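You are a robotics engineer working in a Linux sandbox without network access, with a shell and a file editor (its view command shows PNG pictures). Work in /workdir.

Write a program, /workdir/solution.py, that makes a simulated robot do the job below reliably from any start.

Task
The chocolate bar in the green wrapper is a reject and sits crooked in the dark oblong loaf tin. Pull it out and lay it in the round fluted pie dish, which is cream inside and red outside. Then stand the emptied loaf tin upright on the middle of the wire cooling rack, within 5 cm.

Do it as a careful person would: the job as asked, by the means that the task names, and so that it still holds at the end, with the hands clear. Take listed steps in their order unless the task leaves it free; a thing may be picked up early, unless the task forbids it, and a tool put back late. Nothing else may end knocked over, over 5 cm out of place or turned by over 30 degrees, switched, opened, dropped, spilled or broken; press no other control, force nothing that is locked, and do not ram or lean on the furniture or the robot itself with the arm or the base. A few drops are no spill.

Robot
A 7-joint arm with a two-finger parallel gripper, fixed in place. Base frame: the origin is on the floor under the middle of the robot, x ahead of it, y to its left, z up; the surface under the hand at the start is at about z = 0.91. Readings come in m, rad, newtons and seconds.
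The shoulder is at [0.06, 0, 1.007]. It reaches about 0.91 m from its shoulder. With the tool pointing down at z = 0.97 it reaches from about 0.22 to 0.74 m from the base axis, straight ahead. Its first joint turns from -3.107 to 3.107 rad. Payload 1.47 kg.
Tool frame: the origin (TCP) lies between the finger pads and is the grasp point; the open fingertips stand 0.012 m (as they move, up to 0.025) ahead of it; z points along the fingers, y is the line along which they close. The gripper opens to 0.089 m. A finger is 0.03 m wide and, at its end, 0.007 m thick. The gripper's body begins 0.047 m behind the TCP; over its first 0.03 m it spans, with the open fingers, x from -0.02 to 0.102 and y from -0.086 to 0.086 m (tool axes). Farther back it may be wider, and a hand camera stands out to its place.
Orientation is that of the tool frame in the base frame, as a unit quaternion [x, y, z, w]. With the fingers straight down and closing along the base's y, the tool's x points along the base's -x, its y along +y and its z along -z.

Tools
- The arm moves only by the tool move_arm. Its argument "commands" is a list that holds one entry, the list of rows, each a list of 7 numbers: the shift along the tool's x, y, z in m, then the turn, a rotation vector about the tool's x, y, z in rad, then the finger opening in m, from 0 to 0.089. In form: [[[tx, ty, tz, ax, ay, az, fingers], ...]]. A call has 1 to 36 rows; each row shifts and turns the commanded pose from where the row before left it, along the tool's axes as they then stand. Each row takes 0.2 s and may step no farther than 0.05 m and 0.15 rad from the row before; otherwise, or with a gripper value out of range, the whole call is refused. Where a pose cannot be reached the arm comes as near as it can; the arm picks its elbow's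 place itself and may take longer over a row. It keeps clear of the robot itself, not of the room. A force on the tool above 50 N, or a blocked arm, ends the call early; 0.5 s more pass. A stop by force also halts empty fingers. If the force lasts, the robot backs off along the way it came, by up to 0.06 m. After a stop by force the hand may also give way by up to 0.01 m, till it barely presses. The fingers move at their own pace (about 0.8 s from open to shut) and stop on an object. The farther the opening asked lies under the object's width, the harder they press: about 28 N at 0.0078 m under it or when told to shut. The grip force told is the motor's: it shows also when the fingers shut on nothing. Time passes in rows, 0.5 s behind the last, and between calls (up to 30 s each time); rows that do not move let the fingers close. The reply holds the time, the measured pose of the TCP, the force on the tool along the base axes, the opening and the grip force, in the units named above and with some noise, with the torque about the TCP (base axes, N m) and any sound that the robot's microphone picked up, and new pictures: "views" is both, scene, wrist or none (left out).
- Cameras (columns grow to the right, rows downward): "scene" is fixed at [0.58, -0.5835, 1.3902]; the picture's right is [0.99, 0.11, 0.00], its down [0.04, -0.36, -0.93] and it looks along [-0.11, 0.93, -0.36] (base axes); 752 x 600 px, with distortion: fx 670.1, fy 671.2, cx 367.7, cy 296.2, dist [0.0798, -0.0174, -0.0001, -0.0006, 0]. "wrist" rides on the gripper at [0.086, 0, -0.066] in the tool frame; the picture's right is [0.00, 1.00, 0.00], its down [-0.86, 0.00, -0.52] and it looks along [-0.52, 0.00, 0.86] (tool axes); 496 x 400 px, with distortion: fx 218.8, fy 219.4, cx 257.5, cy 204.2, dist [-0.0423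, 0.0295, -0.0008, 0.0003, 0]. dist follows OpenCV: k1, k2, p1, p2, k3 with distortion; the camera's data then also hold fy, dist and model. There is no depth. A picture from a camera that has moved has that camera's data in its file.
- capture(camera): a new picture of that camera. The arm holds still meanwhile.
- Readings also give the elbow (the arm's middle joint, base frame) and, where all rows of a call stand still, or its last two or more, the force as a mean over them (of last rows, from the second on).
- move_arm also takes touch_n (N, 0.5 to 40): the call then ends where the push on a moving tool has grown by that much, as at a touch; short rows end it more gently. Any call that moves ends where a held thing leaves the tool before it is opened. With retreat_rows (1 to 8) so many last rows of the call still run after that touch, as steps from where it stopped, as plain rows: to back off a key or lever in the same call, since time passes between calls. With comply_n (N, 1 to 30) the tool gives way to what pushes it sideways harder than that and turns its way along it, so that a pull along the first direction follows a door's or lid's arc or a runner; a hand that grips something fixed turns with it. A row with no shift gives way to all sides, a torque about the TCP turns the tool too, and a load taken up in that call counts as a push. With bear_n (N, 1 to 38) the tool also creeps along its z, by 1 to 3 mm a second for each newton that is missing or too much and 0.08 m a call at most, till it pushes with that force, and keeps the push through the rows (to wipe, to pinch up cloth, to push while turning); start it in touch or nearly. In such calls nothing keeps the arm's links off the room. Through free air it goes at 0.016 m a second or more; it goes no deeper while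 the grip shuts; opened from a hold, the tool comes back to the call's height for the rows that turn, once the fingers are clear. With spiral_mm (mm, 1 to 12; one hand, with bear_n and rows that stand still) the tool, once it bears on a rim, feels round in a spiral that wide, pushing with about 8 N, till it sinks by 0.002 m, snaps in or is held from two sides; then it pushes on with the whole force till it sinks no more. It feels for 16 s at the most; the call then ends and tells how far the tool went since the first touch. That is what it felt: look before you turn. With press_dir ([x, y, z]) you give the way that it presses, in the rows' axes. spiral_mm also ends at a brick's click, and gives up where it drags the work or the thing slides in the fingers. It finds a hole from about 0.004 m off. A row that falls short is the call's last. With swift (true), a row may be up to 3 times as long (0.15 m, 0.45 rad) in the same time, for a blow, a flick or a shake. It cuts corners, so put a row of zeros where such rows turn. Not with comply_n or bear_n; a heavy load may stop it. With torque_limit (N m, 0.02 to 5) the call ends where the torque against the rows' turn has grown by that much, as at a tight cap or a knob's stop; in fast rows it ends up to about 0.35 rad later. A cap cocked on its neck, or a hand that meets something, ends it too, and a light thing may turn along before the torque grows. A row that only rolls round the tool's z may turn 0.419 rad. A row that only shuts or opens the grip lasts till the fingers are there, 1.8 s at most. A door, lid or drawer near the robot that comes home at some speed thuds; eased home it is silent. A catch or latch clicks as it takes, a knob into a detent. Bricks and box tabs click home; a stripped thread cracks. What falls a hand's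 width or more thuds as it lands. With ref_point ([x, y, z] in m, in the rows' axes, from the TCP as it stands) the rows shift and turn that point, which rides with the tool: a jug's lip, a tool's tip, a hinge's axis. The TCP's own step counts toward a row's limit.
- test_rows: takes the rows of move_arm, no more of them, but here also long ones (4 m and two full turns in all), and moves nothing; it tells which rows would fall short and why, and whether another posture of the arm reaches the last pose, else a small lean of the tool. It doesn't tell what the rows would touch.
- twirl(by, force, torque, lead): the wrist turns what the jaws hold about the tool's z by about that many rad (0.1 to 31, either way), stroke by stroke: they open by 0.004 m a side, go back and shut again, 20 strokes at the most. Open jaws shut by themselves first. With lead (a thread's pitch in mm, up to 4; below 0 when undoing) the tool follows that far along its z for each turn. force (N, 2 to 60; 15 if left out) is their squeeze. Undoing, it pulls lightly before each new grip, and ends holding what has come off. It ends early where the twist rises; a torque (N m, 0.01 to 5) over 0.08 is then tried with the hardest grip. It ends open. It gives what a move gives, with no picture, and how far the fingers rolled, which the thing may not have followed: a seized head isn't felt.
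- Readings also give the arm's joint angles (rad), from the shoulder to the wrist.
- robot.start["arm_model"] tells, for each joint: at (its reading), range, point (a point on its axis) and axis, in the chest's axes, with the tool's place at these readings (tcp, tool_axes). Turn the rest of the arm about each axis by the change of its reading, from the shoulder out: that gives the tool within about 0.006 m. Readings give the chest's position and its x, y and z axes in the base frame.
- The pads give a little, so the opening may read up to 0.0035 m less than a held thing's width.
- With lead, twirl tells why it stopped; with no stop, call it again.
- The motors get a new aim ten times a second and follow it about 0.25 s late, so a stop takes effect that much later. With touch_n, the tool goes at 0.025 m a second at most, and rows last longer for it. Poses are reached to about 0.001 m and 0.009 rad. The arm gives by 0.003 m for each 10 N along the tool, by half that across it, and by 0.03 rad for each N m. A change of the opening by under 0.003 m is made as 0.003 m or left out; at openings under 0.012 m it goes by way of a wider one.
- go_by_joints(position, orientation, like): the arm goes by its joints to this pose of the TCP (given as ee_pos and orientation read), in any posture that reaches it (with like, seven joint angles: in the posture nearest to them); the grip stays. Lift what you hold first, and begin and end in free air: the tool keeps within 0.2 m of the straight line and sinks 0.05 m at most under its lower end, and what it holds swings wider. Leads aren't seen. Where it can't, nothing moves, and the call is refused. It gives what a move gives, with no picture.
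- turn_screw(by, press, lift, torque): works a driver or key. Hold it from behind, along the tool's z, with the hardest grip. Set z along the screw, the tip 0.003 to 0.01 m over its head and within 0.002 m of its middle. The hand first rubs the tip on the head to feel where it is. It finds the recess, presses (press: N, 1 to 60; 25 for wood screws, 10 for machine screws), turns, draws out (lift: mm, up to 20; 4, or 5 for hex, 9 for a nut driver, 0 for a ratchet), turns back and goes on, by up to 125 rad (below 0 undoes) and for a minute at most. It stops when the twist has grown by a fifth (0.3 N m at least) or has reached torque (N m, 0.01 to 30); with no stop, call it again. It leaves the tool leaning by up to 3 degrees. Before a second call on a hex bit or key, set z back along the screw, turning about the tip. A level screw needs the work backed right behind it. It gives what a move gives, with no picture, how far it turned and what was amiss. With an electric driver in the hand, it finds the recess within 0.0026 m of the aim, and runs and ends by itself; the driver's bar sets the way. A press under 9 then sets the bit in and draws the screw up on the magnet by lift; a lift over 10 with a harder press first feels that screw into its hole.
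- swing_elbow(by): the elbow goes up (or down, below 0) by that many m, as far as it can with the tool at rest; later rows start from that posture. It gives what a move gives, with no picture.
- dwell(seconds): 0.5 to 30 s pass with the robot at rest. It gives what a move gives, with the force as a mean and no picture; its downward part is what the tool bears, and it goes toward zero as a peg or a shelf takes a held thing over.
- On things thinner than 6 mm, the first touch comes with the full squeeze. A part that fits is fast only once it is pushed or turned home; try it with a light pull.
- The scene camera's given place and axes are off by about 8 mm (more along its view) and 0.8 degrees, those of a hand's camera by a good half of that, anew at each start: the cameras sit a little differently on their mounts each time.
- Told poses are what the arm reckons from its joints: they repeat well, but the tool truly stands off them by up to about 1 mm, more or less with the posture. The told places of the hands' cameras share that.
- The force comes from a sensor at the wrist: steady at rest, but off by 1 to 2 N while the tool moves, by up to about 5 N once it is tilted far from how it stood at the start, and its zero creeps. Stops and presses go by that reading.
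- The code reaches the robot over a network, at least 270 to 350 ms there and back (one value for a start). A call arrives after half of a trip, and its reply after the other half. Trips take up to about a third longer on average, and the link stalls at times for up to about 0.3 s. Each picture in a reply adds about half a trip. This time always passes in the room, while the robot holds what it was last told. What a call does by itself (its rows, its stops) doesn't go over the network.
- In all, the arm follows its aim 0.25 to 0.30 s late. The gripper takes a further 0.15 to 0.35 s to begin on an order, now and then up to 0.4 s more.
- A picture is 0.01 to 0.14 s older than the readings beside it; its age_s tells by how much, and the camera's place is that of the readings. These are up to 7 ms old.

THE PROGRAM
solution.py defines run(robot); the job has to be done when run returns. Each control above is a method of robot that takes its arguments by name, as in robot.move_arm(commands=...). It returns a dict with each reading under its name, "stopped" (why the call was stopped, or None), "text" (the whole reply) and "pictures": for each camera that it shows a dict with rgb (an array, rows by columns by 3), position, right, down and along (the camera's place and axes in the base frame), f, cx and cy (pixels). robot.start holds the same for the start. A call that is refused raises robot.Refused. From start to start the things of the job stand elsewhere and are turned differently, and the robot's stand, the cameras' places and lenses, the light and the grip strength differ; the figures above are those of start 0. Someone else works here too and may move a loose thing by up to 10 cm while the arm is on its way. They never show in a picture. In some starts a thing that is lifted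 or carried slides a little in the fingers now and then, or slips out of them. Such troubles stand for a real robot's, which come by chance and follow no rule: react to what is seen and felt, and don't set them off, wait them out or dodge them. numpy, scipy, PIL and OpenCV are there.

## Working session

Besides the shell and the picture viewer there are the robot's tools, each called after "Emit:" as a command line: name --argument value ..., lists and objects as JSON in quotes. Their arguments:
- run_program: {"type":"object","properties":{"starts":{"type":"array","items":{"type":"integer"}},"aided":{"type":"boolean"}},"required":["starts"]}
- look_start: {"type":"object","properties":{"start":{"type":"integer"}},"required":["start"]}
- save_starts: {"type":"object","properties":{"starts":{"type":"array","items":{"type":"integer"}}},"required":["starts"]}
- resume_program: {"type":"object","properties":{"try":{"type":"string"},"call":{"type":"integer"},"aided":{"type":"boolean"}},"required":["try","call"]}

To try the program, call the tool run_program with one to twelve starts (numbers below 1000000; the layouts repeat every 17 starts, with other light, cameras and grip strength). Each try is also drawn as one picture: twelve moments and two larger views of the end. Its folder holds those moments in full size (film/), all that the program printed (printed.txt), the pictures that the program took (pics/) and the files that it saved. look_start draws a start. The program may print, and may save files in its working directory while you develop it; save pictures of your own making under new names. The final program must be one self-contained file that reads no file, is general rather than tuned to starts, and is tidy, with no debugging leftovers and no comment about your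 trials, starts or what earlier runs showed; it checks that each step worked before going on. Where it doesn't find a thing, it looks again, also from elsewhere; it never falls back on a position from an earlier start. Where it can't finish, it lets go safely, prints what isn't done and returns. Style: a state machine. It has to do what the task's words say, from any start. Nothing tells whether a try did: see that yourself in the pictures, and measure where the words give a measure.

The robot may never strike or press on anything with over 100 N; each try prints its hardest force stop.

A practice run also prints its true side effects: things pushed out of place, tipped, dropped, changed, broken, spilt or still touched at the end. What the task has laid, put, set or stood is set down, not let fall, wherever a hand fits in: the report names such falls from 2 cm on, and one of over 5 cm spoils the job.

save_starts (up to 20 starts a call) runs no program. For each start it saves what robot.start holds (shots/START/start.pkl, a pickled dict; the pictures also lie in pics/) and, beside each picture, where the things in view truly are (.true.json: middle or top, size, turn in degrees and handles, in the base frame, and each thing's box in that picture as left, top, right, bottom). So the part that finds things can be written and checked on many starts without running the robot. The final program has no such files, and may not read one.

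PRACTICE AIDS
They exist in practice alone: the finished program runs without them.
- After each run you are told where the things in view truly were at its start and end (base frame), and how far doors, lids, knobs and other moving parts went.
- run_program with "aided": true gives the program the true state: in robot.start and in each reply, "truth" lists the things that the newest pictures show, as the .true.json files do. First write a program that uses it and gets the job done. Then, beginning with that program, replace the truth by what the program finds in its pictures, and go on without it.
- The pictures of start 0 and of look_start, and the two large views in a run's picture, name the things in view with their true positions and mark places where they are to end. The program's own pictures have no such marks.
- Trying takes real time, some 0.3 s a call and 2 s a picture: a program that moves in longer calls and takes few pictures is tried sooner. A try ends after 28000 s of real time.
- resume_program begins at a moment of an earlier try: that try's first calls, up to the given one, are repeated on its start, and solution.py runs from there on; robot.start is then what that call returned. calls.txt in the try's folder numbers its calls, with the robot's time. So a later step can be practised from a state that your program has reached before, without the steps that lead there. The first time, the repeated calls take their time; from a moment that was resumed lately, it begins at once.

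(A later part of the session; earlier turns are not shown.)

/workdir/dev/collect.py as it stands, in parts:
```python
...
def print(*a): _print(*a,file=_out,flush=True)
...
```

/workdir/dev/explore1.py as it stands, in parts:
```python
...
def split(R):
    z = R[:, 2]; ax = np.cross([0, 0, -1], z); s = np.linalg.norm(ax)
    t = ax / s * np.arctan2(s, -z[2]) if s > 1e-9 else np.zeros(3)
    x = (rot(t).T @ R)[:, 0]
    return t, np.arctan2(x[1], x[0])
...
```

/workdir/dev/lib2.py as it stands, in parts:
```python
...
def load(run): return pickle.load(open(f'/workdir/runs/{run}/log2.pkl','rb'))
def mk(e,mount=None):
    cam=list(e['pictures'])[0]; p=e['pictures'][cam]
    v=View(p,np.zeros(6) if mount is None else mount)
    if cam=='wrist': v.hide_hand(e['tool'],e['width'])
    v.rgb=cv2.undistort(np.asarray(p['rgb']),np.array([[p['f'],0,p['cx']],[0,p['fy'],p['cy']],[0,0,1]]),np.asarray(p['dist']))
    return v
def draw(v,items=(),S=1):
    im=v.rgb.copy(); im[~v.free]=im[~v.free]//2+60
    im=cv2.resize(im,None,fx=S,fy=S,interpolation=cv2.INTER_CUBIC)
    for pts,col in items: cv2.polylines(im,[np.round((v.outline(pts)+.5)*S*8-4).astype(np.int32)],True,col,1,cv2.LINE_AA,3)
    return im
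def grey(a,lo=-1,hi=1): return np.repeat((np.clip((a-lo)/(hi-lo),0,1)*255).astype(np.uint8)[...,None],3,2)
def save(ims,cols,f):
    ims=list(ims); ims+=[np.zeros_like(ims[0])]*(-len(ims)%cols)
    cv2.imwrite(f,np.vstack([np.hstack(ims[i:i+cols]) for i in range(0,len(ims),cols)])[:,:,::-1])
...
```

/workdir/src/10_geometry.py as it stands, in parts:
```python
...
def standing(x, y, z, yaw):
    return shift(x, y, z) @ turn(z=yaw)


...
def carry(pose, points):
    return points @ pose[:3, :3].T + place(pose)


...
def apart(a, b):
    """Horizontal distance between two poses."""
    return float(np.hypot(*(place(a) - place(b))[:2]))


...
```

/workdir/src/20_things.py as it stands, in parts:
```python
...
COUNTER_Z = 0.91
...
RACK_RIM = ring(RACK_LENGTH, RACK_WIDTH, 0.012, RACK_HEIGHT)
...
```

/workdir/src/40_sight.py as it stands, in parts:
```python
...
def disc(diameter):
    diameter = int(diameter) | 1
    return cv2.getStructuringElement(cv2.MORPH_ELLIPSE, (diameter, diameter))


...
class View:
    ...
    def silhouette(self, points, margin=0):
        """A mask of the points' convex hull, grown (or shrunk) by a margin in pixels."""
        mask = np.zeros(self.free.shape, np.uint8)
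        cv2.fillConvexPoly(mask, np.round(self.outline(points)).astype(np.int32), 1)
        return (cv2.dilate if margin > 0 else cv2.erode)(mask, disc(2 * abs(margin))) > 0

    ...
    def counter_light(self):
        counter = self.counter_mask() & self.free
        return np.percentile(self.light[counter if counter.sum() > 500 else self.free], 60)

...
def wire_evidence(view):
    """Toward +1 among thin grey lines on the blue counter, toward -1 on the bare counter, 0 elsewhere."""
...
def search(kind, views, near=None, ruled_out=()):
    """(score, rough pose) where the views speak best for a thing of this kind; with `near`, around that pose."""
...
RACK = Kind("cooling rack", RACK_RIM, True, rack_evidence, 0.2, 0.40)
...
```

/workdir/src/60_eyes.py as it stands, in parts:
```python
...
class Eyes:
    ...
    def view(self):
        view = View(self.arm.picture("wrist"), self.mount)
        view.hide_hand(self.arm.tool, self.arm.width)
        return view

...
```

```bash
cd /workdir && cat src/50_plans.py src/60_eyes.py
```

```text
# ---------------------------------------------------------------------------------------------
# Choosing poses. A grip is the tool's pose in the frame of the thing that it holds.
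# ---------------------------------------------------------------------------------------------

VIEW_PITCH = 0.27           # the part of the wrist picture that the fingers leave free is centred here
BAR_STANDOFF, TIN_STANDOFF = 0.075, 0.07
TIN_OPENING = 0.045
TIN_GRIP_LEAN, TIN_GRIP_DEPTH = np.radians(23), 0.013


def cheapest(options):
    """The choice of least cost among (cost, choice) pairs; None if none is possible."""
    cost, choice = min(options, key=lambda option: option[0], default=(np.inf, None))
    return choice if np.isfinite(cost) else None


def sighting(target, distance, slant, spin):
    """The tool's pose when the wrist camera looks at the target from above, slanting away from the robot."""
    sight = shift(*target) @ turn(z=azimuth(target)) @ turn(y=-slant) @ turn(z=-spin) @ shift(z=distance)
    return sight @ DOWN @ turn(y=VIEW_PITCH) @ shift(*-CAMERA_PLACE)


def viewpoint(target, distance, wanted_roll):
    """The most nearly plumb view of the target that the arm takes with ease."""
    options = []
    for slant, spin in itertools.product(np.radians([0, 8, 16, 24, 32, 40, 50]), np.linspace(-2.4, 2.4, 17)):
        tool = sighting(target, distance, slant, spin)
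        options.append((strain(tool) + 3 * slant + abs(spin - wanted_roll), tool))
    return cheapest(options)


def lookout(bearing, side):
    """A high pose near the robot from which the wrist camera overlooks the counter in this direction."""
    target = np.r_[SHOULDER[:2] + 0.52 * np.array([np.cos(bearing), np.sin(bearing)]), COUNTER_Z]
    return sighting(target, 0.46, 0.35, side * np.pi / 2)


def bar_in_dish(dish, grip, present_roll):
    """(cost, pose) of the best way to lay the bar, held with this grip, flat in the dish."""
    options = []
    for spin in np.linspace(-np.pi, np.pi, 24, endpoint=False):
        bar = standing(*place(dish) + (DISH_FLOOR + BAR_THICKNESS / 2) * UP, azimuth(place(dish)) + spin)
        tool = bar @ grip
        options.append((strain(tool, 0.06) + 0.15 * abs(roll(tool) - present_roll), bar))
    cost, bar = min(options, key=lambda option: option[0])
    if clearance(bar @ grip, BODY_BOXES, carry(dish, DISH_SKIN)) < 0.008:
        cost = np.inf
    return cost, bar


def bar_grip(bar, dish, obstacles):
    """(grip, opening) across the bar's width with which it can be both taken and laid down."""
    options = []
    for side, slant, along in itertools.product((0, np.pi), np.radians([0, 10, 20, 30, 40]),
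                                                (0, 0.02, -0.02, 0.04, -0.04)):
        attitude = turn(z=side) @ DOWN @ turn(y=slant)
        lowest = fingertip(BAR_WIDTH) * np.cos(slant) + FINGER_WIDTH / 2 * np.sin(slant)
        for beyond, opening in itertools.product((0.008, 0.003, -0.002, -0.005), (OPEN, BAR_WIDTH + 0.007)):
            grip = shift(along, 0, lowest - BAR_THICKNESS / 2 - beyond) @ attitude
            tool = bar @ grip
            cost = (strain(tool) + strain(shift(z=0.05) @ tool, 0.0) + 1.5 * slant + tilt(tool @ DOWN) + 25 * abs(along)
                    + 120 * (0.008 - beyond) + 150 * (OPEN - opening))
            options.append((cost, grip, opening))
    best = (np.inf, None)
    for cost, grip, opening in sorted(options, key=lambda option: option[0]):
        if cost >= best[0]:
            break
        tool = bar @ grip
        if (tilt(tool @ DOWN) > 0.9 or spare_reach(tool @ shift(z=-BAR_STANDOFF)) < 0
                or clearance(tool, BODY_BOXES, obstacles) < 0.01):
            continue
        gap = min([clearance(tool, finger_boxes(BAR_WIDTH), obstacles)]
                  + [clearance(tool @ shift(z=-back), finger_boxes(opening), obstacles) for back in (0, 0.02, 0.045)])
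        if gap >= 0.001:
            cost += 150 * max(0.006 - gap, 0) + bar_in_dish(dish, grip, roll(tool))[0]
            best = min(best, (cost, (grip, opening)), key=lambda option: option[0])
    return best[1]


def tin_on_rack(rack, grip, present_roll):
    """(cost, pose) of the best way to stand the tin, held with this grip, on the rack's middle."""
    options = []
    for end, skew in itertools.product((0, np.pi), np.radians(np.arange(-90, 90, 15))):
        tin = rack @ standing(0, 0, RACK_HEIGHT, end + skew)
        tool = tin @ grip
        options.append((strain(tool, 0.06) + 0.4 * abs(roll(tool) - present_roll) + abs(skew), tin))
    return min(options, key=lambda option: option[0])


def tin_grip(tin, rack, obstacles):
    """A pinch on the middle of a long wall.

    The hand leans outward so far that its outer fingertip props the wall below the flange;
    the tin then hangs level instead of swinging about the flange.
    """
    options = []
    for wall, side in itertools.product((0, np.pi), repeat=2):
        grip = (turn(z=wall) @ shift(0, (TIN_WIDTH - TIN_FLANGE) / 2, TIN_HEIGHT - 0.002)
                @ turn(x=-TIN_GRIP_LEAN) @ turn(z=side) @ DOWN @ shift(z=TIN_GRIP_DEPTH))
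        tool = tin @ grip
        gap = clearance(tool, finger_boxes(TIN_OPENING) + BODY_BOXES, obstacles)
        cost = strain(tool) + strain(tool @ shift(z=-TIN_STANDOFF)) + tin_on_rack(rack, grip, roll(tool))[0]
        options.append((cost + 200 * max(0.02 - gap, 0) if gap > 0.002 else np.inf, grip))
    return cheapest(options)




def slackened(tool, grip):
    """The held tin's pose after as much sliding out and swinging about the flange as does no harm."""
    side = np.sign(place(grip)[1])
    flange = shift(0, side * TIN_WIDTH / 2, TIN_HEIGHT)
    return tool @ shift(z=0.02) @ inverse(grip) @ flange @ turn(x=side * 0.1) @ inverse(flange)


# ---------------------------------------------------------------------------------------------
# Finding things with the wrist camera
# ---------------------------------------------------------------------------------------------

SURVEYS = np.radians([-45, 0, 45]), np.radians([-80, -50, -20, 20, 50, 80])
WIDEST_BEARING = np.radians(80)
BAR_DISTANCE = 0.26


class Eyes:
    """Takes the camera to things and remembers where they were last seen."""

    def __init__(self, arm):
        self.arm = arm
        self.home = azimuth(place(arm.tool))
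        self.mount = np.zeros(6)
        self.poses = {}
        self.rack_located = False
        self.bar = None
        self.bar_views = []

    def __getitem__(self, kind):
        return self.poses[kind.name]

    def __setitem__(self, kind, pose):
        self.poses[kind.name] = pose

    def view(self):
        view = View(self.arm.picture("wrist"), self.mount)
        view.hide_hand(self.arm.tool, self.arm.width)
        return view

    def look(self, target, distance, wanted_roll=None):
        point = np.r_[place(target)[:2], COUNTER_Z + 0.04]
        goal = viewpoint(point, distance, self.arm.roll if wanted_roll is None else wanted_roll)
        if goal is not None:
            self.arm.travel(goal)
        return self.view()

    def survey(self, bearings):
        views, side = [], 1 if self.arm.roll > 0 else -1
        for bearing in np.unique(np.clip(self.home + bearings, -WIDEST_BEARING, WIDEST_BEARING)):
            self.arm.travel(lookout(bearing, side))
            views.append(self.view())
        return views

    def recognise(self, kind, view):
        """The thing's pose if this view shows it near its last place, else None."""
        score, pose = search(kind, [view], self[kind])
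        if score < kind.least_score:
            return None
        if kind is RACK:
            return pose
        fit = fit_dish(pose, [view]) if kind is DISH else self.fit_resting_tin(pose, view)
        return fit.pose if fit.support > 0.45 else None

    def fit_resting_tin(self, rough, view):
        """Fit the tin as it stands on the counter, on the rack, or aslant on the rack's edge."""
        pose = standing(*place(rough)[:2], COUNTER_Z, heading(rough))
        if self.rack_located:
            rim = carry(self[RACK], RACK_RIM)[:, :2]
            if beyond(rim, place(pose)[None, :2])[0] < 0:
                return fit_tin(shift(z=RACK_HEIGHT) @ pose, [view])
            if beyond(rim, carry(pose, tin_wall(0))[:, :2]).min() < 0:
                return fit_tin(shift(z=RACK_HEIGHT / 2) @ pose, [view], LOOSE)
        return fit_tin(pose, [view])

    def close_in(self, kind):
        """Look at the thing's last place, and again until it is in the middle of the view."""
        for _ in range(3):
            aim = self[kind]
            view = self.look(aim, kind.distance)
            pose = self.recognise(kind, view)
            self[kind] = search(kind, [view], aim)[1] if pose is None else pose
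            if apart(self[kind], aim) < 0.05:
                break
        return pose is not None

    def find(self, kind):
        """Locate the tin, the dish or the rack; where it isn't, search the whole counter."""
        ruled_out = []
        while not self.close_in(kind):
            if len(ruled_out) == 3:
                return False
            self[kind] = search(kind, self.survey(SURVEYS[1]), ruled_out=ruled_out)[1]
            ruled_out.append(self[kind])
        self.rack_located |= kind is RACK
        return True

    def tin_fills_its_place(self, view):
        return view.share(view.colour_mask(), carry(self[TIN], TIN_HULL)) < 0.05

    def tin_has_stayed(self):
        """A close look: the tin fills its place in the picture and fits well nowhere else."""
        view = self.view()
        fit = fit_tin(search(TIN, [view], self[TIN])[1], [view])
        return self.tin_fills_its_place(view) and (fit.support < 0.55 or apart(fit.pose, self[TIN]) < 0.035)

    def calibrate(self, rolls):
        """Fit the wrist camera's mount together with the tin, seen with the hand rolled several ways."""
        views = [self.look(self[TIN], TIN.distance, wanted_roll) for wanted_roll in rolls]
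        fit = fit_tin(fit_tin(self[TIN], views, mount=self.mount).pose, views, mount=self.mount)
        if fit.support < 0.52:
            self.mount[:] = 0
            return False
        self[TIN] = fit.pose
        return True

    def bar_clues(self):
        """Places where the bar may be, from ever wider searches."""
        yield self.bar
        yield spot_bar(View(self.arm.picture("scene"), np.zeros(6)))
        for bearings in SURVEYS:
            yield from map(spot_bar, self.survey(bearings))

    def find_bar(self):
        """Locate the bar from two viewpoints, side by side."""
        for clue in self.bar_clues():
            spot = None if clue is None else spot_bar(self.look(clue, BAR_DISTANCE))
            if spot is None:
                continue
            views = [self.view() if apart(spot, clue) < 0.05 else self.look(spot, BAR_DISTANCE)]
            self.arm.go(min((self.arm.tool @ shift(y=step) for step in (-0.07, 0.07)), key=lambda tool: -spare_reach(tool)))
            views.append(self.view())
            fit = fit_resting_bar(views, bar_guesses(spot))
            if fit is not None and fit.support > 0.5:
                self.bar, self.bar_views = fit.pose, views
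                return True
        return False
```

```bash
cd /workdir && cat src/70_job.py; cat dev/shim.py dev/stress.py dev/stress2.py dev/lib2.py dev/build.sh
```

```text
# ---------------------------------------------------------------------------------------------
# The job
# ---------------------------------------------------------------------------------------------

MAX_VISITS = 16             # to any one state
TIN_PINCH = 0.010           # the opening that the flange leaves
TIN_LIFT = 0.07
TIN_TOLERANCE = 0.025       # from the rack's middle


class State(enum.Enum):
    SURVEY = enum.auto()
    CALIBRATE = enum.auto()
    INSPECT_BAR = enum.auto()
    TAKE_BAR = enum.auto()
    CARRY_BAR = enum.auto()
    LAY_BAR = enum.auto()
    INSPECT_TIN = enum.auto()
    TAKE_TIN = enum.auto()
    LIFT_TIN = enum.auto()
    CARRY_TIN = enum.auto()
    SET_TIN = enum.auto()
    GIVE_UP = enum.auto()
    DONE = enum.auto()


class Job:
    """The state machine: each state is the method of its name and returns the next state."""

    def __init__(self, robot):
        self.robot = robot
        self.arm = Arm(robot)
        self.eyes = Eyes(self.arm)
        self.visits = Counter()
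        self.grip = None            # the tool's pose in the frame of what it holds
        self.held_width = None
        self.empty_wrench = None
        self.dropped = False        # what was last held fell, so it has to be set down anew
        self.bar_done = self.tin_done = False

    def run(self):
        state = State.SURVEY
        while state is not State.DONE:
            self.visits[state] += 1
            if self.visits[state] > MAX_VISITS:
                state = State.GIVE_UP
            try:
                state = getattr(self, state.name.lower())()
            except self.robot.Refused as refusal:
                print(f"The robot refused a call: {refusal}")
                state = State.DONE if state is State.GIVE_UP else State.GIVE_UP
        if not self.bar_done:
            print("Not done: the chocolate bar isn't known to lie in the pie dish.")
        if not self.tin_done:
            print("Not done: the loaf tin isn't known to stand on the middle of the rack.")
        if self.bar_done and self.tin_done:
            print("Done: the bar lies in the dish and the tin stands on the middle of the rack.")

    # Helpers

    @staticmethod
    def setback(what, state):
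        print(what)
        return state

    def holds(self):
        return self.grip is not None and abs(self.arm.width - self.held_width) < 0.005

    def held_pose(self):
        return self.arm.tool @ inverse(self.grip)

    def close_on(self, pose, width):
        """Shut the fingers on the thing at this pose; True if they stop at its width."""
        self.arm.set_opening(SHUT)
        self.grip, self.held_width, self.dropped = inverse(pose) @ self.arm.tool, width, False
        return self.holds()

    def withdraw(self, opening):
        """Open the fingers this far, back out along them and open them wide."""
        self.arm.set_opening(opening)
        self.grip = None
        self.arm.go(self.arm.tool @ shift(z=-0.09), speed=0.1)
        self.arm.set_opening(OPEN)

    def lower(self, force):
        """Let what is held down until something bears it, giving way sideways so that it settles flat."""
        drop = place(self.held_pose())[2] - COUNTER_Z + 0.01
        self.arm.go(shift(z=-drop) @ self.arm.tool, speed=0.015, touch_n=force, comply_n=2)

    def lost_bar(self):
        self.eyes.bar, self.dropped = self.held_pose(), True
        self.withdraw(OPEN)
        return self.setback("The bar slipped out of the fingers; looking for it.", State.INSPECT_BAR)

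    def lost_tin(self):
        self.eyes[TIN], self.dropped = standing(*place(self.held_pose())[:2], COUNTER_Z, 0.0), True
        self.withdraw(TIN_OPENING)
        return self.setback("The tin slipped out of the fingers; looking for it.", State.INSPECT_TIN)

    # States

    def survey(self):
        """Get a rough idea of where everything is."""
        self.arm.set_opening(OPEN)
        views = self.eyes.survey(SURVEYS[0])
        for kind in (TIN, DISH, RACK):
            self.eyes[kind] = search(kind, views)[1]
        self.eyes.bar = next((spot for spot in map(spot_bar, views) if spot is not None), None)
        return State.CALIBRATE

    def calibrate(self):
        if not self.eyes.find(TIN):
            return self.setback("The loaf tin wasn't found.", State.GIVE_UP)
        rolls = (1 if self.arm.roll > 0 else -1) * np.array([1.8, 0.3, -1.2])
        if not self.eyes.calibrate(rolls):
            return self.setback("The views of the tin disagree; taking them again.", State.CALIBRATE)
        return State.INSPECT_BAR

    def inspect_bar(self):
        """See whether the bar lies in the dish, and otherwise where it is to be taken from."""
        eyes = self.eyes
        self.bar_done = False
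        if not eyes.find(DISH):
            return self.setback("The pie dish wasn't found.", State.GIVE_UP)
        if not eyes.find_bar():
            return self.setback("The chocolate bar wasn't found.", State.GIVE_UP)
        self.bar_done = (apart(eyes.bar, eyes[DISH]) < 0.05 and tilt(eyes.bar) < 0.3
                         and place(eyes.bar)[2] < COUNTER_Z + DISH_HEIGHT and not self.dropped)
        if self.bar_done:
            return State.DONE if self.tin_done else State.INSPECT_TIN
        self.tin_done = False
        return State.TAKE_BAR if eyes.find(TIN) else self.setback("The loaf tin wasn't found.", State.GIVE_UP)

    def take_bar(self):
        arm, eyes = self.arm, self.eyes
        choice = bar_grip(eyes.bar, eyes[DISH], np.vstack([carry(eyes[TIN], TIN_SKIN), carry(eyes[DISH], DISH_SKIN)]))
        if choice is None:
            self.dropped = False
            return self.setback("There is no room or reach to grip the bar.", State.INSPECT_BAR)
        grip, opening = choice
        arm.set_opening(opening)
        arm.travel(eyes.bar @ grip @ shift(z=-0.15))
        arm.go(eyes.bar @ grip @ shift(z=-BAR_STANDOFF))
        fit = fit_resting_bar(eyes.bar_views + [eyes.view()], [eyes.bar])
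        if fit is None or fit.support < 0.4 or apart(fit.pose, eyes.bar) > 0.008:
            self.withdraw(opening)
            return self.setback("The bar isn't where it was; looking again.", State.INSPECT_BAR)
        bar = eyes.bar = fit.pose
        arm.go(bar @ grip @ shift(z=-0.05), speed=0.08)
        if not (self.reach_round(bar, grip) and self.close_on(bar, BAR_WIDTH)):
            self.withdraw(opening)
            return self.setback("The fingers didn't get round the bar; looking again.", State.INSPECT_BAR)
        return State.CARRY_BAR

    def reach_round(self, bar, grip):
        """Bring the open fingers down beside the bar; where it lies flat, feel for what it lies on."""
        arm, tool = self.arm, bar @ grip
        if not lies_low(bar):
            return arm.go(tool, touch_n=4)
        arm.go(tool @ shift(z=-0.015), touch_n=4)
        floor = tool @ shift(z=0.012)
        if not arm.reply["stopped"]:
            arm.go(floor, speed=0.008, touch_n=4)
        if difference(arm.tool, tool)[2] > 0.002:
            return False
        if difference(arm.tool, floor)[2] > 0.002:
            arm.go(arm.tool @ shift(z=fingertip(arm.width) - fingertip(BAR_WIDTH) - 0.001), speed=0.02)
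        return True

    def carry_bar(self):
        """Lift the bar clear, bring it level over the dish and see that the dish is under it."""
        arm, eyes = self.arm, self.eyes
        bar, goal = self.held_pose(), bar_in_dish(eyes[DISH], self.grip, arm.roll)[1]
        past_tin = min(apart(eyes[TIN], shift(*point)) for point in np.linspace(place(bar), place(goal), 10)) < 0.25
        level = 0.025 + (place(eyes[TIN])[2] + TIN_HEIGHT if past_tin else COUNTER_Z + DISH_HEIGHT)
        arm.go(shift(z=max(level - carry(bar, BAR_HULL)[:, 2].min(), 0)) @ arm.tool, speed=0.06)
        if not self.holds():
            return self.lost_bar()
        height = max(level - place(goal)[2] + BAR_THICKNESS, 0.12)
        arrived = arm.go(shift(z=height) @ goal @ self.grip, speed=0.12, spin=0.5, grip=self.grip)
        if not self.holds():
            return self.lost_bar()
        view = eyes.view()
        fit = fit_bar([view], [self.held_pose()], IN_HAND)
        if fit is not None and fit.support > 0.5 and tilt(fit.pose) > 0.25 and arrived:
            self.grip = inverse(fit.pose) @ arm.tool
            return self.setback("The bar has turned in the fingers; levelling it.", State.CARRY_BAR)
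        view.hide(carry(self.held_pose(), BAR_HULL), 12)
        if fit_dish(eyes[DISH], [view]).support < 0.35 or view.share(view.counter_mask(), carry(eyes[DISH], DISH_RIM)) > 0.03:
            eyes[DISH] = fit_dish(search(DISH, [view], eyes[DISH])[1], [view]).pose
        if apart(self.held_pose(), eyes[DISH]) > 0.012:
            return self.setback("The dish isn't under the bar; following it.", State.CARRY_BAR)
        return State.LAY_BAR

    def lay_bar(self):
        arm, eyes = self.arm, self.eyes
        goal = bar_in_dish(eyes[DISH], self.grip, arm.roll)[1]
        arm.go(shift(z=0.06) @ goal @ self.grip, speed=0.08, grip=self.grip)
        view = eyes.view()
        if self.holds() and view.share(view.counter_mask(), carry(eyes[DISH], DISH_RIM)) > 0.03:
            return self.setback("The dish has moved; looking again.", State.CARRY_BAR)
        if self.holds():
            self.lower(4)
        if not self.holds():
            return self.lost_bar()
        eyes.bar = self.held_pose()
        if place(eyes.bar)[2] - place(goal)[2] > 0.03:
            return self.setback("The bar met something above the dish's floor; looking again.", State.CARRY_BAR)
        self.withdraw(OPEN)
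        return State.INSPECT_BAR

    def inspect_tin(self):
        """See whether the tin stands on the rack's middle; if so, the bar gets a last look."""
        eyes = self.eyes
        for kind in (RACK, TIN):
            if not eyes.find(kind):
                return self.setback(f"The {kind.name} wasn't found.", State.GIVE_UP)
        self.tin_done = apart(eyes[TIN], eyes[RACK]) < TIN_TOLERANCE and not self.dropped
        return State.INSPECT_BAR if self.tin_done else State.TAKE_TIN

    def take_tin(self):
        arm, eyes, tin = self.arm, self.eyes, self.eyes[TIN]
        grip = tin_grip(tin, eyes[RACK], carry(eyes[DISH], DISH_SKIN))
        if grip is None:
            self.dropped = False
            return self.setback("There is no room or reach to grip the tin.", State.INSPECT_TIN)
        arm.set_opening(TIN_OPENING)
        arm.travel(tin @ grip @ shift(z=-0.16))
        if not (arm.go(tin @ grip @ shift(z=-TIN_STANDOFF)) and eyes.tin_has_stayed()
                and arm.go(tin @ grip, touch_n=5) and eyes.tin_fills_its_place(eyes.view())):
            self.withdraw(TIN_OPENING)
            return self.setback("The tin isn't where it was; looking again.", State.INSPECT_TIN)
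        self.empty_wrench = arm.wrench()
        if not self.close_on(tin, TIN_PINCH):
            self.withdraw(TIN_OPENING)
            return self.setback("The fingers didn't shut on the tin's wall; looking again.", State.INSPECT_TIN)
        return State.LIFT_TIN

    def lift_tin(self):
        """Lift the tin and feel that the hand bears its weight where its middle should be."""
        arm = self.arm
        arm.go(shift(z=COUNTER_Z + TIN_LIFT - place(self.held_pose())[2]) @ arm.tool, speed=0.05)
        force, torque = arm.wrench() - self.empty_wrench
        if not self.holds():
            return self.lost_tin()
        tin, weight = self.held_pose(), -force[2]
        bearing = place(arm.tool) + np.cross(torque, UP) / max(weight, 1.0)
        DEBUG('    lift', force, (bearing - place(tin)) @ tin[:3, 0])
        if weight < 2.5 or abs((bearing - place(tin)) @ tin[:3, 0]) > 0.04:
            return self.setback("The tin doesn't hang by its middle; setting it down.", State.SET_TIN)
        return State.CARRY_TIN

    def carry_tin(self):
        """Take the tin over the rack in short stages; if it sags or touches, to the nearer end of the way."""
        arm, eyes = self.arm, self.eyes
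        goal = shift(z=TIN_LIFT - RACK_HEIGHT) @ tin_on_rack(eyes[RACK], self.grip, arm.roll)[1] @ self.grip
        way = arm.way_to(goal, self.grip)
        stages = int(max(apart(self.held_pose(), eyes[RACK]) / 0.05, abs(roll(goal) - arm.roll) / 0.4)) + 1
        forces = [arm.wrench()[0]]
        for part in np.linspace(0, 1, stages + 1):
            if part > 0:
                arm.go(way(part), speed=0.1, spin=0.4, grip=self.grip)
            view = eyes.view()
            forces.append(arm.wrench()[0])
            DEBUG('    dF %.2f' % np.linalg.norm(forces[-1] - forces[-2]))
            if not self.holds():
                return self.lost_tin()
            if self.tin_sags(view) or np.linalg.norm(forces[-1] - forces[-2]) > 2.0:
                if 0 < part < 1:
                    arm.go(shift(z=0.04) @ arm.tool, speed=0.05)
                    arm.go(shift(z=0.04) @ way(round(part)), speed=0.08, spin=0.4, grip=self.grip)
                return self.setback("The tin doesn't hang level and free; setting it down.", State.SET_TIN)
        view.hide(carry(self.held_pose(), TIN_HULL), 10)
        if view.share(wire_evidence(view) < -0.5, carry(eyes[RACK], RACK_RIM)) > 0.2:
            eyes[RACK] = search(RACK, [view], eyes[RACK])[1]
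        if apart(eyes[RACK], self.held_pose()) > TIN_TOLERANCE:
            return self.setback("The rack isn't under the tin; following it.", State.CARRY_TIN)
        return State.SET_TIN

    def tin_sags(self, view):
        """Other colours show where the held tin should fill the picture."""
        places = self.held_pose(), slackened(self.arm.tool, self.grip)
        return view.share(view.colour_mask(), *(carry(tin, TIN_HULL) for tin in places)) > 0.05

    def set_tin(self):
        if self.holds():
            self.lower(7)
        if not self.holds():
            return self.lost_tin()
        self.eyes[TIN] = self.held_pose()
        self.withdraw(TIN_OPENING)
        return State.INSPECT_TIN

    def give_up(self):
        """Set down whatever is held and take the hand clear."""
        if self.holds():
            self.lower(5)
        if self.grip is not None:
            self.withdraw(min(self.held_width + 0.035, OPEN))
        self.arm.rise(FREE_AIR_Z)
        return State.DONE


def run(robot):
    Job(robot).run()


import pickle, time, traceback
np.set_printoptions(precision=4, suppress=True, linewidth=200)
_out = open('out.txt', 'w'); _log = []
def _p(*a): print(*a, file=_out, flush=True)
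def _d(p): return '(%.4f %.4f %.4f h%.1f t%.1f)' % (*place(p), np.degrees(heading(p)), np.degrees(tilt(p)))
def _wrap(owner, name, show):
    f = owner[name] if isinstance(owner, dict) else getattr(owner, name)
    def g(*a, **k):
        r = f(*a, **k); show(r, *a, **k); return r
    if isinstance(owner, dict): owner[name] = g
    else: setattr(owner, name, g)
G = globals(); DEBUG = _p
_wrap(G, 'search', lambda r, k, v, *a, **kw: _p('   search', k.name, len(v), '%.2f' % r[0], _d(r[1])))
for _n in ('fit_tin', 'fit_dish', 'fit_bar'):
    _wrap(G, _n, lambda r, *a, _n=_n, **k: _p('   ', _n, None if r is None else '%.2f %s' % (r.support, _d(r.pose)), k.get('mount', '')))
_wrap(G, 'bar_grip', lambda r, *a: _p('    bar_grip', r and (difference(DOWN, r[0]), r[1])))
_wrap(View, 'share', lambda r, *a: _p('    share %.3f' % r))
def _arm(a): r = a.reply; return 't%s j%s F%s w%s %s' % (r['clock'], np.round(r['joint angles'], 2), r['ft_force'], r['grip_width'], (r['stopped'] or '')[:60])
_wrap(Arm, 'go', lambda r, a, g, **k: _p('  go', bool(r), (difference(a.tool, g) * 1e3).round(0), k.get('touch_n', ''), _arm(a)))
_wrap(Arm, 'travel', lambda r, a, g: _p('  travel', bool(r), place(g), np.round(posture(g), 2), _arm(a)))
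_wrap(Arm, 'set_opening', lambda r, a, o: _p('  open', o, a.width, a.reply['stopped']))
def _pic(r, a, c): _log.append(dict(tag=_state[0], pictures={c: r}, tool=a.tool, width=a.width)); _p('  pic', len(_log) - 1, c)
_state = ['']
_wrap(Arm, 'picture', _pic)
for _s in State:
    if _s is not State.DONE:
        def _mk(f, n):
            def g(self): _state[0] = n; _p('==', n); return f(self)
            return g
        setattr(Job, _s.name.lower(), _mk(getattr(Job, _s.name.lower()), _s.name))
def run(robot):
    job = Job(robot)
    try: job.run()
    except Exception: _p(traceback.format_exc()); raise
    finally: pickle.dump(dict(log=_log, mount=job.eyes.mount), open('log2.pkl', 'wb'))


_run0 = run
def run(robot):
    seed = int(np.asarray(robot.start['pictures']['scene']['rgb']).astype(np.int64).sum()) % 100000
    rng = np.random.default_rng(seed)
    plan = dict(bar=rng.uniform(0.15, 1.0), tin=int(rng.integers(1, 6)))
    _p('STRESS', plan); print('STRESS', plan)
    go0 = Arm.go
    def drop(arm):
        arm.set_opening(OPEN if arm.width > 0.05 else 0.04); arm.set_opening(SHUT); _p('STRESS dropped at', place(arm.tool))
    def go(arm, goal, **k):
        if k.get('speed') == 0.12 and plan['bar'] is not None:
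            go0(arm, arm.way_to(goal, k['grip'])(plan['bar']), **k); plan['bar'] = None; drop(arm); return False
        r = go0(arm, goal, **k)
        if k.get('speed') == 0.1 and k.get('spin') == 0.4:
            plan['tin'] -= 1
            if plan['tin'] == 0: drop(arm)
        return r
    Arm.go = go
    _run0(robot)


_run0 = run
def run(robot):
    seed = int(np.asarray(robot.start['pictures']['scene']['rgb']).astype(np.int64).sum()) % 100000
    rng = np.random.default_rng(seed)
    def off():
        a, r = rng.uniform(0, 6.28), rng.uniform(0.03, 0.1); return shift(r * np.cos(a), r * np.sin(a))
    def once(name, fn, after=False):
        f = getattr(Job, name); done = []
        def g(self):
            if not done and not after: done.append(1); fn(self)
            r = f(self)
            if not done: done.append(1); fn(self)
            return r
        setattr(Job, name, g)
    def move(kind):
        def fn(self): o = off(); _p('STRESS', kind.name, place(o)); print('STRESS', kind.name, place(o)); self.eyes[kind] = o @ self.eyes[kind]
        return fn
    def lose(self):
        k = [TIN, DISH, RACK, None][rng.integers(4)]; print('STRESS lose', k and k.name); _p('STRESS lose', k and k.name)
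        if k is None: self.eyes.bar = None
        else: self.eyes[k] = self.eyes[[x for x in (TIN, DISH, RACK) if x is not k][rng.integers(2)]]
    def both(self):
        o = off(); _p('STRESS bar', place(o)); print('STRESS bar', place(o)); self.eyes[TIN] = o @ self.eyes[TIN]; self.eyes.bar = o @ self.eyes.bar
    once('survey', lose, True); once('carry_bar', move(DISH)); once('carry_tin', move(RACK)); once('take_bar', both)
    _run0(robot)
import sys,pickle,glob
exec(''.join(open(f).read() for f in sorted(glob.glob('/workdir/src/*.py'))))
np.set_printoptions(precision=4,suppress=True,linewidth=200)
def load(run): return pickle.load(open(f'/workdir/runs/{run}/log2.pkl','rb'))
def mk(e,mount=None):
    cam=list(e['pictures'])[0]; p=e['pictures'][cam]
    v=View(p,np.zeros(6) if mount is None else mount)
    if cam=='wrist': v.hide_hand(e['tool'],e['width'])
    v.rgb=cv2.undistort(np.asarray(p['rgb']),np.array([[p['f'],0,p['cx']],[0,p['fy'],p['cy']],[0,0,1]]),np.asarray(p['dist']))
    return v
def draw(v,items=(),S=1):
    im=v.rgb.copy(); im[~v.free]=im[~v.free]//2+60
    im=cv2.resize(im,None,fx=S,fy=S,interpolation=cv2.INTER_CUBIC)
    for pts,col in items: cv2.polylines(im,[np.round((v.outline(pts)+.5)*S*8-4).astype(np.int32)],True,col,1,cv2.LINE_AA,3)
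    return im
def grey(a,lo=-1,hi=1): return np.repeat((np.clip((a-lo)/(hi-lo),0,1)*255).astype(np.uint8)[...,None],3,2)
def save(ims,cols,f):
    ims=list(ims); ims+=[np.zeros_like(ims[0])]*(-len(ims)%cols)
    cv2.imwrite(f,np.vstack([np.hstack(ims[i:i+cols]) for i in range(0,len(ims),cols)])[:,:,::-1])
def D(p): return '(%.4f %.4f %.4f h%.1f t%.1f)' % (*place(p), np.degrees(heading(p)), np.degrees(tilt(p)))
#!/bin/bash
cd /workdir; cat src/*.py $1 > solution.py; python3 -m py_compile solution.py && wc -l solution.py; rm -rf __pycache__
```

```bash
cd /workdir && ls runs && ls runs/015* | head -30; grep -n "search cooling\|^==\|STRESS" runs/015_start171*/out.txt | head -80
```

```text
002_start6
003_start0
003_start6
003_start9
004_start0
004_start2
004_start5
005_start18
005_start19
005_start20
005_start21
005_start24
005_start25
005_start27
005_start28
005_start29
005_start30
005_start32
005_start33
007_start136
007_start137
007_start144
007_start146
008_start144
008_start154
008_start155
008_start156
008_start157
008_start158
009_start159
009_start160
009_start161
009_start162
009_start163
009_start164
009_start165
009_start166
009_start167
009_start168
009_start169
009_start170
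010_start164
011_start171
011_start172
011_start173
011_start174
011_start175
011_start176
011_start177
011_start178
015_start171
015_start179
015_start180
015_start181
015_start182
015_start183
015_start184
015_start192
runs/015_start171:
calls.txt
film
film.png
log2.pkl
out.txt
pics
printed.txt
solution.py

runs/015_start179:
calls.txt
film
film.png
log2.pkl
out.txt
pics
printed.txt
solution.py

runs/015_start180:
calls.txt
film
film.png
log2.pkl
out.txt
pics
printed.txt
solution.py

1:== SURVEY
11:   search cooling rack 3 0.24 (0.7500 0.2650 0.9100 h45.0 t0.0)
12:STRESS lose pie dish
13:== CALIBRATE
26:== INSPECT_BAR
67:STRESS bar [-0.0269 -0.038   0.    ]
68:== TAKE_BAR
81:== INSPECT_BAR
98:== TAKE_BAR
112:STRESS pie dish [0.0805 0.0045 0.    ]
113:== CARRY_BAR
121:== CARRY_BAR
129:== CARRY_BAR
137:== CARRY_BAR
145:== CARRY_BAR
153:== CARRY_BAR
161:== CARRY_BAR
169:== CARRY_BAR
177:== CARRY_BAR
183:== INSPECT_BAR
219:== TAKE_BAR
233:== CARRY_BAR
240:== LAY_BAR
248:== INSPECT_BAR
260:== INSPECT_TIN
263:   search cooling rack 1 0.22 (0.7450 0.2000 0.9100 h-2.0 t0.0)
266:   search cooling rack 1 0.22 (0.7400 0.2000 0.9100 h0.0 t0.0)
271:== TAKE_TIN
283:== LIFT_TIN
286:STRESS cooling rack [-0.0634 -0.0171  0.    ]
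287:== CARRY_TIN
320:   search cooling rack 1 0.07 (0.6800 0.2200 0.9100 h11.0 t0.0)
321:== CARRY_TIN
330:   search cooling rack 1 0.08 (0.7150 0.2350 0.9100 h23.0 t0.0)
331:== CARRY_TIN
340:== SET_TIN
345:== INSPECT_TIN
349:   search cooling rack 1 0.30 (0.7400 0.2000 0.9100 h0.0 t0.0)
409:== GIVE_UP
```

```bash
cd /workdir && cat runs/015_start171/printed.txt | head -40; ls shots | tr '\n' ' '; ls shots/1000 shots/1000/pics; cat shots/1000/pics/000_scene.true.json | head -60; cat dev/data.py
```

```text
STRESS lose pie dish
STRESS bar [-0.0269 -0.038   0.    ]
The bar isn't where it was; looking again.
STRESS pie dish [0.0805 0.0045 0.    ]
The dish isn't under the bar; following it.
The dish isn't under the bar; following it.
The dish isn't under the bar; following it.
The dish isn't under the bar; following it.
The dish isn't under the bar; following it.
The dish isn't under the bar; following it.
The dish isn't under the bar; following it.
The dish isn't under the bar; following it.
The bar slipped out of the fingers; looking for it.
STRESS cooling rack [-0.0634 -0.0171  0.    ]
The rack isn't under the tin; following it.
The rack isn't under the tin; following it.
The loaf tin wasn't found.
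Not done: the loaf tin isn't known to stand on the middle of the rack.
0 10 1000 1001 1002 1003 1004 1005 1006 1007 1008 1009 1010 1011 1012 1013 1014 1015 1016 1017 1018 1019 1020 1021 1022 1023 1024 1025 1026 1027 1028 1029 103 1030 1031 1032 1033 1034 1035 1036 1037 1038 1039 1040 1041 1042 1043 1044 1045 1046 1047 1048 1049 1050 1051 1052 1053 1054 1055 1056 1057 1058 1059 11 12 13 14 15 16 2 3 35 4 5 52 6 69 7 8 86 9 shots/1000:
pics
start.pkl

shots/1000/pics:
000_scene.json
000_scene.png
000_scene.true.json
000_wrist.json
000_wrist.png
000_wrist.true.json
{"time_s": 0.0, "things": [{"name": "chocolate bar", "centre": [0.305, 0.416, 0.964], "size": [0.165, 0.076, 0.013], "yaw": -45.0, "tilt": 36, "foot_top_z": [0.911, 1.017], "box": [296, 252, 356, 329]}, {"name": "pie dish", "top": [0.174, 0.646, 0.917], "size": [0.158, 0.158], "yaw": -132.0}, {"name": "loaf tin", "centre": [0.29, 0.431, 0.945], "size": [0.25, 0.13, 0.07], "yaw": 45.0, "tilt": 0, "foot_top_z": [0.91, 0.98], "box": [220, 281, 427, 372]}, {"name": "rack", "top": [0.486, 0.271, 0.928], "size": [0.38, 0.24], "yaw": 51.0}, {"name": "cooling rack", "centre": [0.486, 0.271, 0.919], "size": [0.4, 0.26, 0.018], "yaw": 51.0, "tilt": 0, "foot_top_z": [0.91, 0.928], "box": [181, 217, 452, 304]}]}import pickle,glob,numpy as np,cv2,re
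def load(run): return pickle.load(open(f'/workdir/runs/{run}/log.pkl','rb'))
def find(run,tag,cam='wrist',k=0): return [e for e in load(run) if e['tag'].split()[0]==tag and cam in e['pictures']][k]
def sheet(ims,cols,W,out='/workdir/dev/z.png',labels=None,aspect=0.8):
    o=[]
    for i,im in enumerate(ims):
        im=cv2.resize(np.ascontiguousarray(im),(W,int(W*aspect)),interpolation=cv2.INTER_CUBIC if im.shape[1]<W else cv2.INTER_AREA)
        if im.ndim==2: im=cv2.cvtColor(im,cv2.COLOR_GRAY2RGB)
        if labels: cv2.putText(im,str(labels[i]),(4,14),0,0.45,(255,255,0),1)
        o.append(im[:,:,::-1])
    while len(o)%cols: o.append(o[0]*0)
    cv2.imwrite(out,np.vstack([np.hstack(o[i:i+cols]) for i in range(0,len(o),cols)]))
RUNS=sorted(r.split('/')[-2] for r in glob.glob('/workdir/runs/00[45]_*/log.pkl'))
```

```bash
cd /workdir && cat > dev/truth.py <<'E'
import json,glob,numpy as np
TRUTH={}
for d in glob.glob('/workdir/shots/*'):
    n=int(d.split('/')[-1])
    for f in glob.glob(d+'/pics/*.true.json'):
        for t in json.load(open(f))['things']:
            TRUTH.setdefault(n%17,{}).setdefault(t['name'],t)
E
cat > dev/r1.py <<'E'
exec(open('/workdir/dev/lib2.py').read()); exec(open('/workdir/dev/truth.py').read())
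for k in sorted(TRUTH):
    t=TRUTH[k]; print(k, {n:(v.get('centre',v.get('top')),v.get('yaw')) for n,v in t.items() if n in('cooling rack','pie dish','loaf tin')})
E
python3 dev/r1.py; nproc; ls runs/*/log2.pkl | wc -l
```

```text
0 {'pie dish': ([0.246, 0.68, 0.917], 138.0), 'loaf tin': ([0.307, 0.357, 0.945], -140.0), 'cooling rack': ([0.636, 0.243, 0.919], -42.0)}
1 {'pie dish': ([0.678, 0.216, 0.917], -176.0), 'loaf tin': ([0.37, 0.056, 0.945], -97.0), 'cooling rack': ([0.575, -0.308, 0.919], -89.0)}
2 {'pie dish': ([0.081, 0.528, 0.917], 46.0), 'loaf tin': ([0.367, 0.583, 0.945], -42.0), 'cooling rack': ([0.635, 0.236, 0.919], 134.0)}
3 {'pie dish': ([0.16, 0.55, 0.917], -134.0), 'loaf tin': ([0.325, 0.396, 0.945], 45.0), 'cooling rack': ([0.573, 0.234, 0.919], -45.0)}
4 {'pie dish': ([0.23, 0.593, 0.917], 146.0), 'loaf tin': ([0.438, 0.251, 0.945], 36.0)}
5 {'pie dish': ([0.608, -0.185, 0.917], -122.0), 'loaf tin': ([0.467, -0.396, 0.945], -45.0), 'cooling rack': ([0.253, -0.557, 0.919], 134.0)}
6 {'pie dish': ([0.277, 0.679, 0.917], 58.0), 'loaf tin': ([0.325, 0.396, 0.945], 45.0), 'cooling rack': ([0.573, 0.233, 0.919], -45.0)}
7 {'pie dish': ([0.16, 0.631, 0.917], -47.0), 'loaf tin': ([0.29, 0.431, 0.945], 45.0), 'cooling rack': ([0.622, 0.257, 0.919], 128.0)}
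8 {'pie dish': ([0.51, 0.258, 0.917], 0.0), 'loaf tin': ([0.467, 0.0, 0.945], 0.0), 'cooling rack': ([0.429, -0.239, 0.919], -1.0)}
9 {'pie dish': ([0.248, 0.644, 0.917], 50.0), 'loaf tin': ([0.325, 0.396, 0.945], 45.0), 'cooling rack': ([0.573, 0.234, 0.919], -45.0)}
10 {'pie dish': ([0.305, 0.61, 0.917], 134.0), 'loaf tin': ([0.227, 0.352, 0.945], -51.0), 'cooling rack': ([0.643, 0.234, 0.919], -45.0)}
11 {'pie dish': ([0.212, 0.594, 0.917], -45.0), 'loaf tin': ([0.336, 0.364, 0.945], 48.0), 'cooling rack': ([0.525, 0.222, 0.919], 48.0)}
12 {'loaf tin': ([0.334, 0.4, 0.945], -125.0), 'cooling rack': ([0.62, 0.226, 0.919], -47.0), 'pie dish': ([0.188, 0.585, 0.917], -130.0)}
13 {'pie dish': ([0.299, 0.646, 0.917], 136.0), 'loaf tin': ([0.409, 0.422, 0.945], 35.0), 'cooling rack': ([0.677, 0.19, 0.919], -43.0)}
14 {'pie dish': ([0.174, 0.646, 0.917], -132.0), 'loaf tin': ([0.29, 0.431, 0.945], 45.0), 'cooling rack': ([0.486, 0.271, 0.919], 51.0)}
15 {'pie dish': ([0.121, 0.542, 0.917], 122.0), 'loaf tin': ([0.36, 0.431, 0.945], 45.0), 'cooling rack': ([0.563, 0.274, 0.919], -129.0)}
16 {'pie dish': ([0.282, 0.596, 0.917], -40.0), 'loaf tin': ([0.362, 0.359, 0.945], -139.0), 'cooling rack': ([0.696, 0.253, 0.919], -39.0)}
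2
38
```

```bash
cd /workdir && grep -h "search cooling" runs/009_start174/out.txt runs/011_start174/out.txt runs/008_start157/out.txt 2>/dev/null | tail -5
cat > dev/r2.py <<'E'
exec(open('/workdir/dev/lib2.py').read()); exec(open('/workdir/dev/truth.py').read())
import re
def rack_of(run):
    n=int(run.split('start')[1])%17
    t=TRUTH[n].get('cooling rack')
    if t: return standing(*t['centre'][:2],COUNTER_Z,np.radians(t['yaw']))
    l=[x for x in open(f'/workdir/runs/{run}/out.txt') if 'search cooling' in x]
    m=max(l,key=lambda x: float(x.split()[4])); v=re.findall(r'-?\d+\.\d+',m)
    return standing(float(v[1]),float(v[2]),COUNTER_Z,np.radians(float(v[4])))
def ev_new(view):
    wires = wire_evidence(view)
    pale = (view.light > view.counter_light() + 0.3) & (view.blueness < 0.1)
    broad = cv2.morphologyEx(pale.astype(np.uint8), cv2.MORPH_OPEN, disc(11)) > 0
    return np.where(broad, -1.0, wires), -wires
RACK2=RACK._replace(evidence=ev_new)
if __name__=='__main__':
  for f in sorted(glob.glob('/workdir/runs/0[01][1589]_*/log2.pkl')):
    run=f.split('/')[-2]; L=load(run); R=rack_of(run); n=int(run.split('start')[1])%17
    dish=standing(*TRUTH[n]['pie dish']['top'][:2],COUNTER_Z,0)
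    vs=[mk(e) for e in L['log'] if e['tag']=='SURVEY']
    ds=[mk(e,L['mount']) for e in L['log'] if e['tag']=='INSPECT_BAR' and 'wrist' in e['pictures']][:1]
    s=''
    for K in (RACK,RACK2):
        a,p=search(K,vs); b,q=search(K,ds,dish)
        s+=' | survey %.2f off %.3f dishview %.2f at %.2f'%(a,apart(p,R),b,apart(q,dish))
    print(run,n,s,flush=True)
E
timeout 570 python3 dev/r2.py
```

```text
   search cooling rack 1 0.75 (0.7750 0.1050 0.9100 h140.0 t0.0)
   search cooling rack 1 0.59 (0.7700 0.1050 0.9100 h140.0 t0.0)
   search cooling rack 3 0.34 (0.7650 0.1100 0.9100 h140.0 t0.0)
   search cooling rack 1 0.69 (0.7750 0.1050 0.9100 h140.0 t0.0)
   search cooling rack 1 0.46 (0.7750 0.1050 0.9100 h142.0 t0.0)
008_start144 8  | survey 0.69 off 0.006 dishview 0.18 at 0.06 | survey 0.67 off 0.006 dishview -0.07 at 0.20
008_start154 1  | survey 0.78 off 0.013 dishview 0.19 at 0.06 | survey 0.78 off 0.013 dishview -0.08 at 0.20
008_start155 2  | survey 0.64 off 0.001 dishview 0.16 at 0.06 | survey 0.64 off 0.001 dishview -0.08 at 0.20
008_start156 3  | survey 0.46 off 0.004 dishview 0.21 at 0.06 | survey 0.46 off 0.004 dishview -0.05 at 0.20
008_start157 4  | survey 0.34 off 0.011 dishview 0.19 at 0.06 | survey 0.34 off 0.011 dishview -0.10 at 0.20
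008_start158 5  | survey 0.70 off 0.004 dishview 0.17 at 0.03 | survey 0.66 off 0.004 dishview -0.08 at 0.20
009_start159 6  | survey 0.81 off 0.004 dishview 0.20 at 0.07 | survey 0.81 off 0.004 dishview -0.11 at 0.20
009_start160 7  | survey 0.67 off 0.007 dishview 0.21 at 0.07 | survey 0.67 off 0.007 dishview -0.07 at 0.20
009_start161 8  | survey 0.70 off 0.007 dishview 0.20 at 0.06 | survey 0.67 off 0.036 dishview -0.10 at 0.08
009_start162 9  | survey 0.74 off 0.003 dishview 0.19 at 0.07 | survey 0.74 off 0.003 dishview -0.08 at 0.20
009_start163 10  | survey 0.86 off 0.009 dishview 0.22 at 0.06 | survey 0.86 off 0.009 dishview -0.10 at 0.20
009_start164 11  | survey 0.69 off 0.006 dishview 0.21 at 0.06 | survey 0.68 off 0.006 dishview -0.11 at 0.04
009_start165 12  | survey 0.74 off 0.011 dishview 0.18 at 0.07 | survey 0.74 off 0.011 dishview -0.06 at 0.20
009_start166 13  | survey 0.79 off 0.012 dishview 0.18 at 0.06 | survey 0.79 off 0.012 dishview -0.09 at 0.20
009_start167 14  | survey 0.72 off 0.006 dishview 0.21 at 0.07 | survey 0.72 off 0.006 dishview -0.08 at 0.20
009_start168 15  | survey 0.86 off 0.009 dishview 0.16 at 0.06 | survey 0.86 off 0.009 dishview -0.08 at 0.20
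009_start169 16  | survey 0.69 off 0.002 dishview 0.19 at 0.07 | survey 0.69 off 0.002 dishview -0.10 at 0.20
009_start170 0  | survey 0.64 off 0.006 dishview 0.20 at 0.07 | survey 0.64 off 0.006 dishview -0.12 at 0.20
011_start171 1  | survey 0.24 off 0.599 dishview 0.22 at 0.07 | survey 0.23 off 0.013 dishview -0.08 at 0.02
011_start172 2  | survey 0.78 off 0.015 dishview 0.14 at 0.06 | survey 0.78 off 0.015 dishview -0.04 at 0.20
011_start173 3  | survey 0.81 off 0.008 dishview 0.20 at 0.07 | survey 0.80 off 0.008 dishview -0.04 at 0.20
011_start174 4  | survey 0.65 off 0.011 dishview 0.20 at 0.07 | survey 0.65 off 0.011 dishview -0.10 at 0.20
011_start175 5  | survey 0.55 off 0.008 dishview 0.17 at 0.06 | survey 0.50 off 0.008 dishview -0.10 at 0.20
011_start176 6  | survey 0.78 off 0.004 dishview 0.21 at 0.07 | survey 0.78 off 0.004 dishview -0.10 at 0.20
011_start177 7  | survey 0.76 off 0.004 dishview 0.21 at 0.06 | survey 0.76 off 0.004 dishview -0.08 at 0.20
011_start178 8  | survey 0.74 off 0.001 dishview 0.20 at 0.06 | survey 0.71 off 0.006 dishview -0.10 at 0.08
015_start171 1  | survey 0.24 off 0.599 dishview 0.16 at 0.08 | survey 0.23 off 0.013 dishview -0.06 at 0.20
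015_start179 9  | survey 0.77 off 0.008 dishview 0.20 at 0.07 | survey 0.75 off 0.008 dishview -0.08 at 0.20
015_start180 10  | survey 0.44 off 0.009 dishview 0.17 at 0.08 | survey 0.44 off 0.009 dishview -0.05 at 0.20
015_start181 11  | survey 0.79 off 0.002 dishview 0.21 at 0.06 | survey 0.76 off 0.002 dishview -0.11 at 0.20
015_start182 12  | survey 0.70 off 0.005 dishview 0.22 at 0.06 | survey 0.70 off 0.005 dishview -0.09 at 0.20
015_start183 13  | survey 0.41 off 0.003 dishview 0.15 at 0.18 | survey 0.41 off 0.003 dishview 0.14 at 0.18
015_start184 14  | survey 0.77 off 0.006 dishview 0.21 at 0.07 | survey 0.77 off 0.006 dishview 0.07 at 0.19
015_start192 5  | survey 0.66 off 0.003 dishview 0.09 at 0.15 | survey 0.65 off 0.003 dishview 0.08 at 0.15
```

```bash
cd /workdir && cat > dev/r3.py <<'E'
exec(open('/workdir/dev/r2.py').read().split("if __name__")[0])
ims=[]
for run in ('015_start171','008_start157','015_start183'):
    L=load(run); R=rack_of(run)
    vs=[mk(e) for e in L['log'] if e['tag']=='SURVEY']
    v=max(vs,key=lambda v:(v.silhouette(carry(R,RACK_RIM))&v.free).sum())
    ims+=[draw(v,[(carry(R,RACK_RIM),(255,255,0))]),grey(v.blueness,-0.2,0.8),grey(ev_new(v)[0])]
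save(ims,3,'/tmp/v1.png')
E
python3 dev/r3.py
```

```text
(no output)
```

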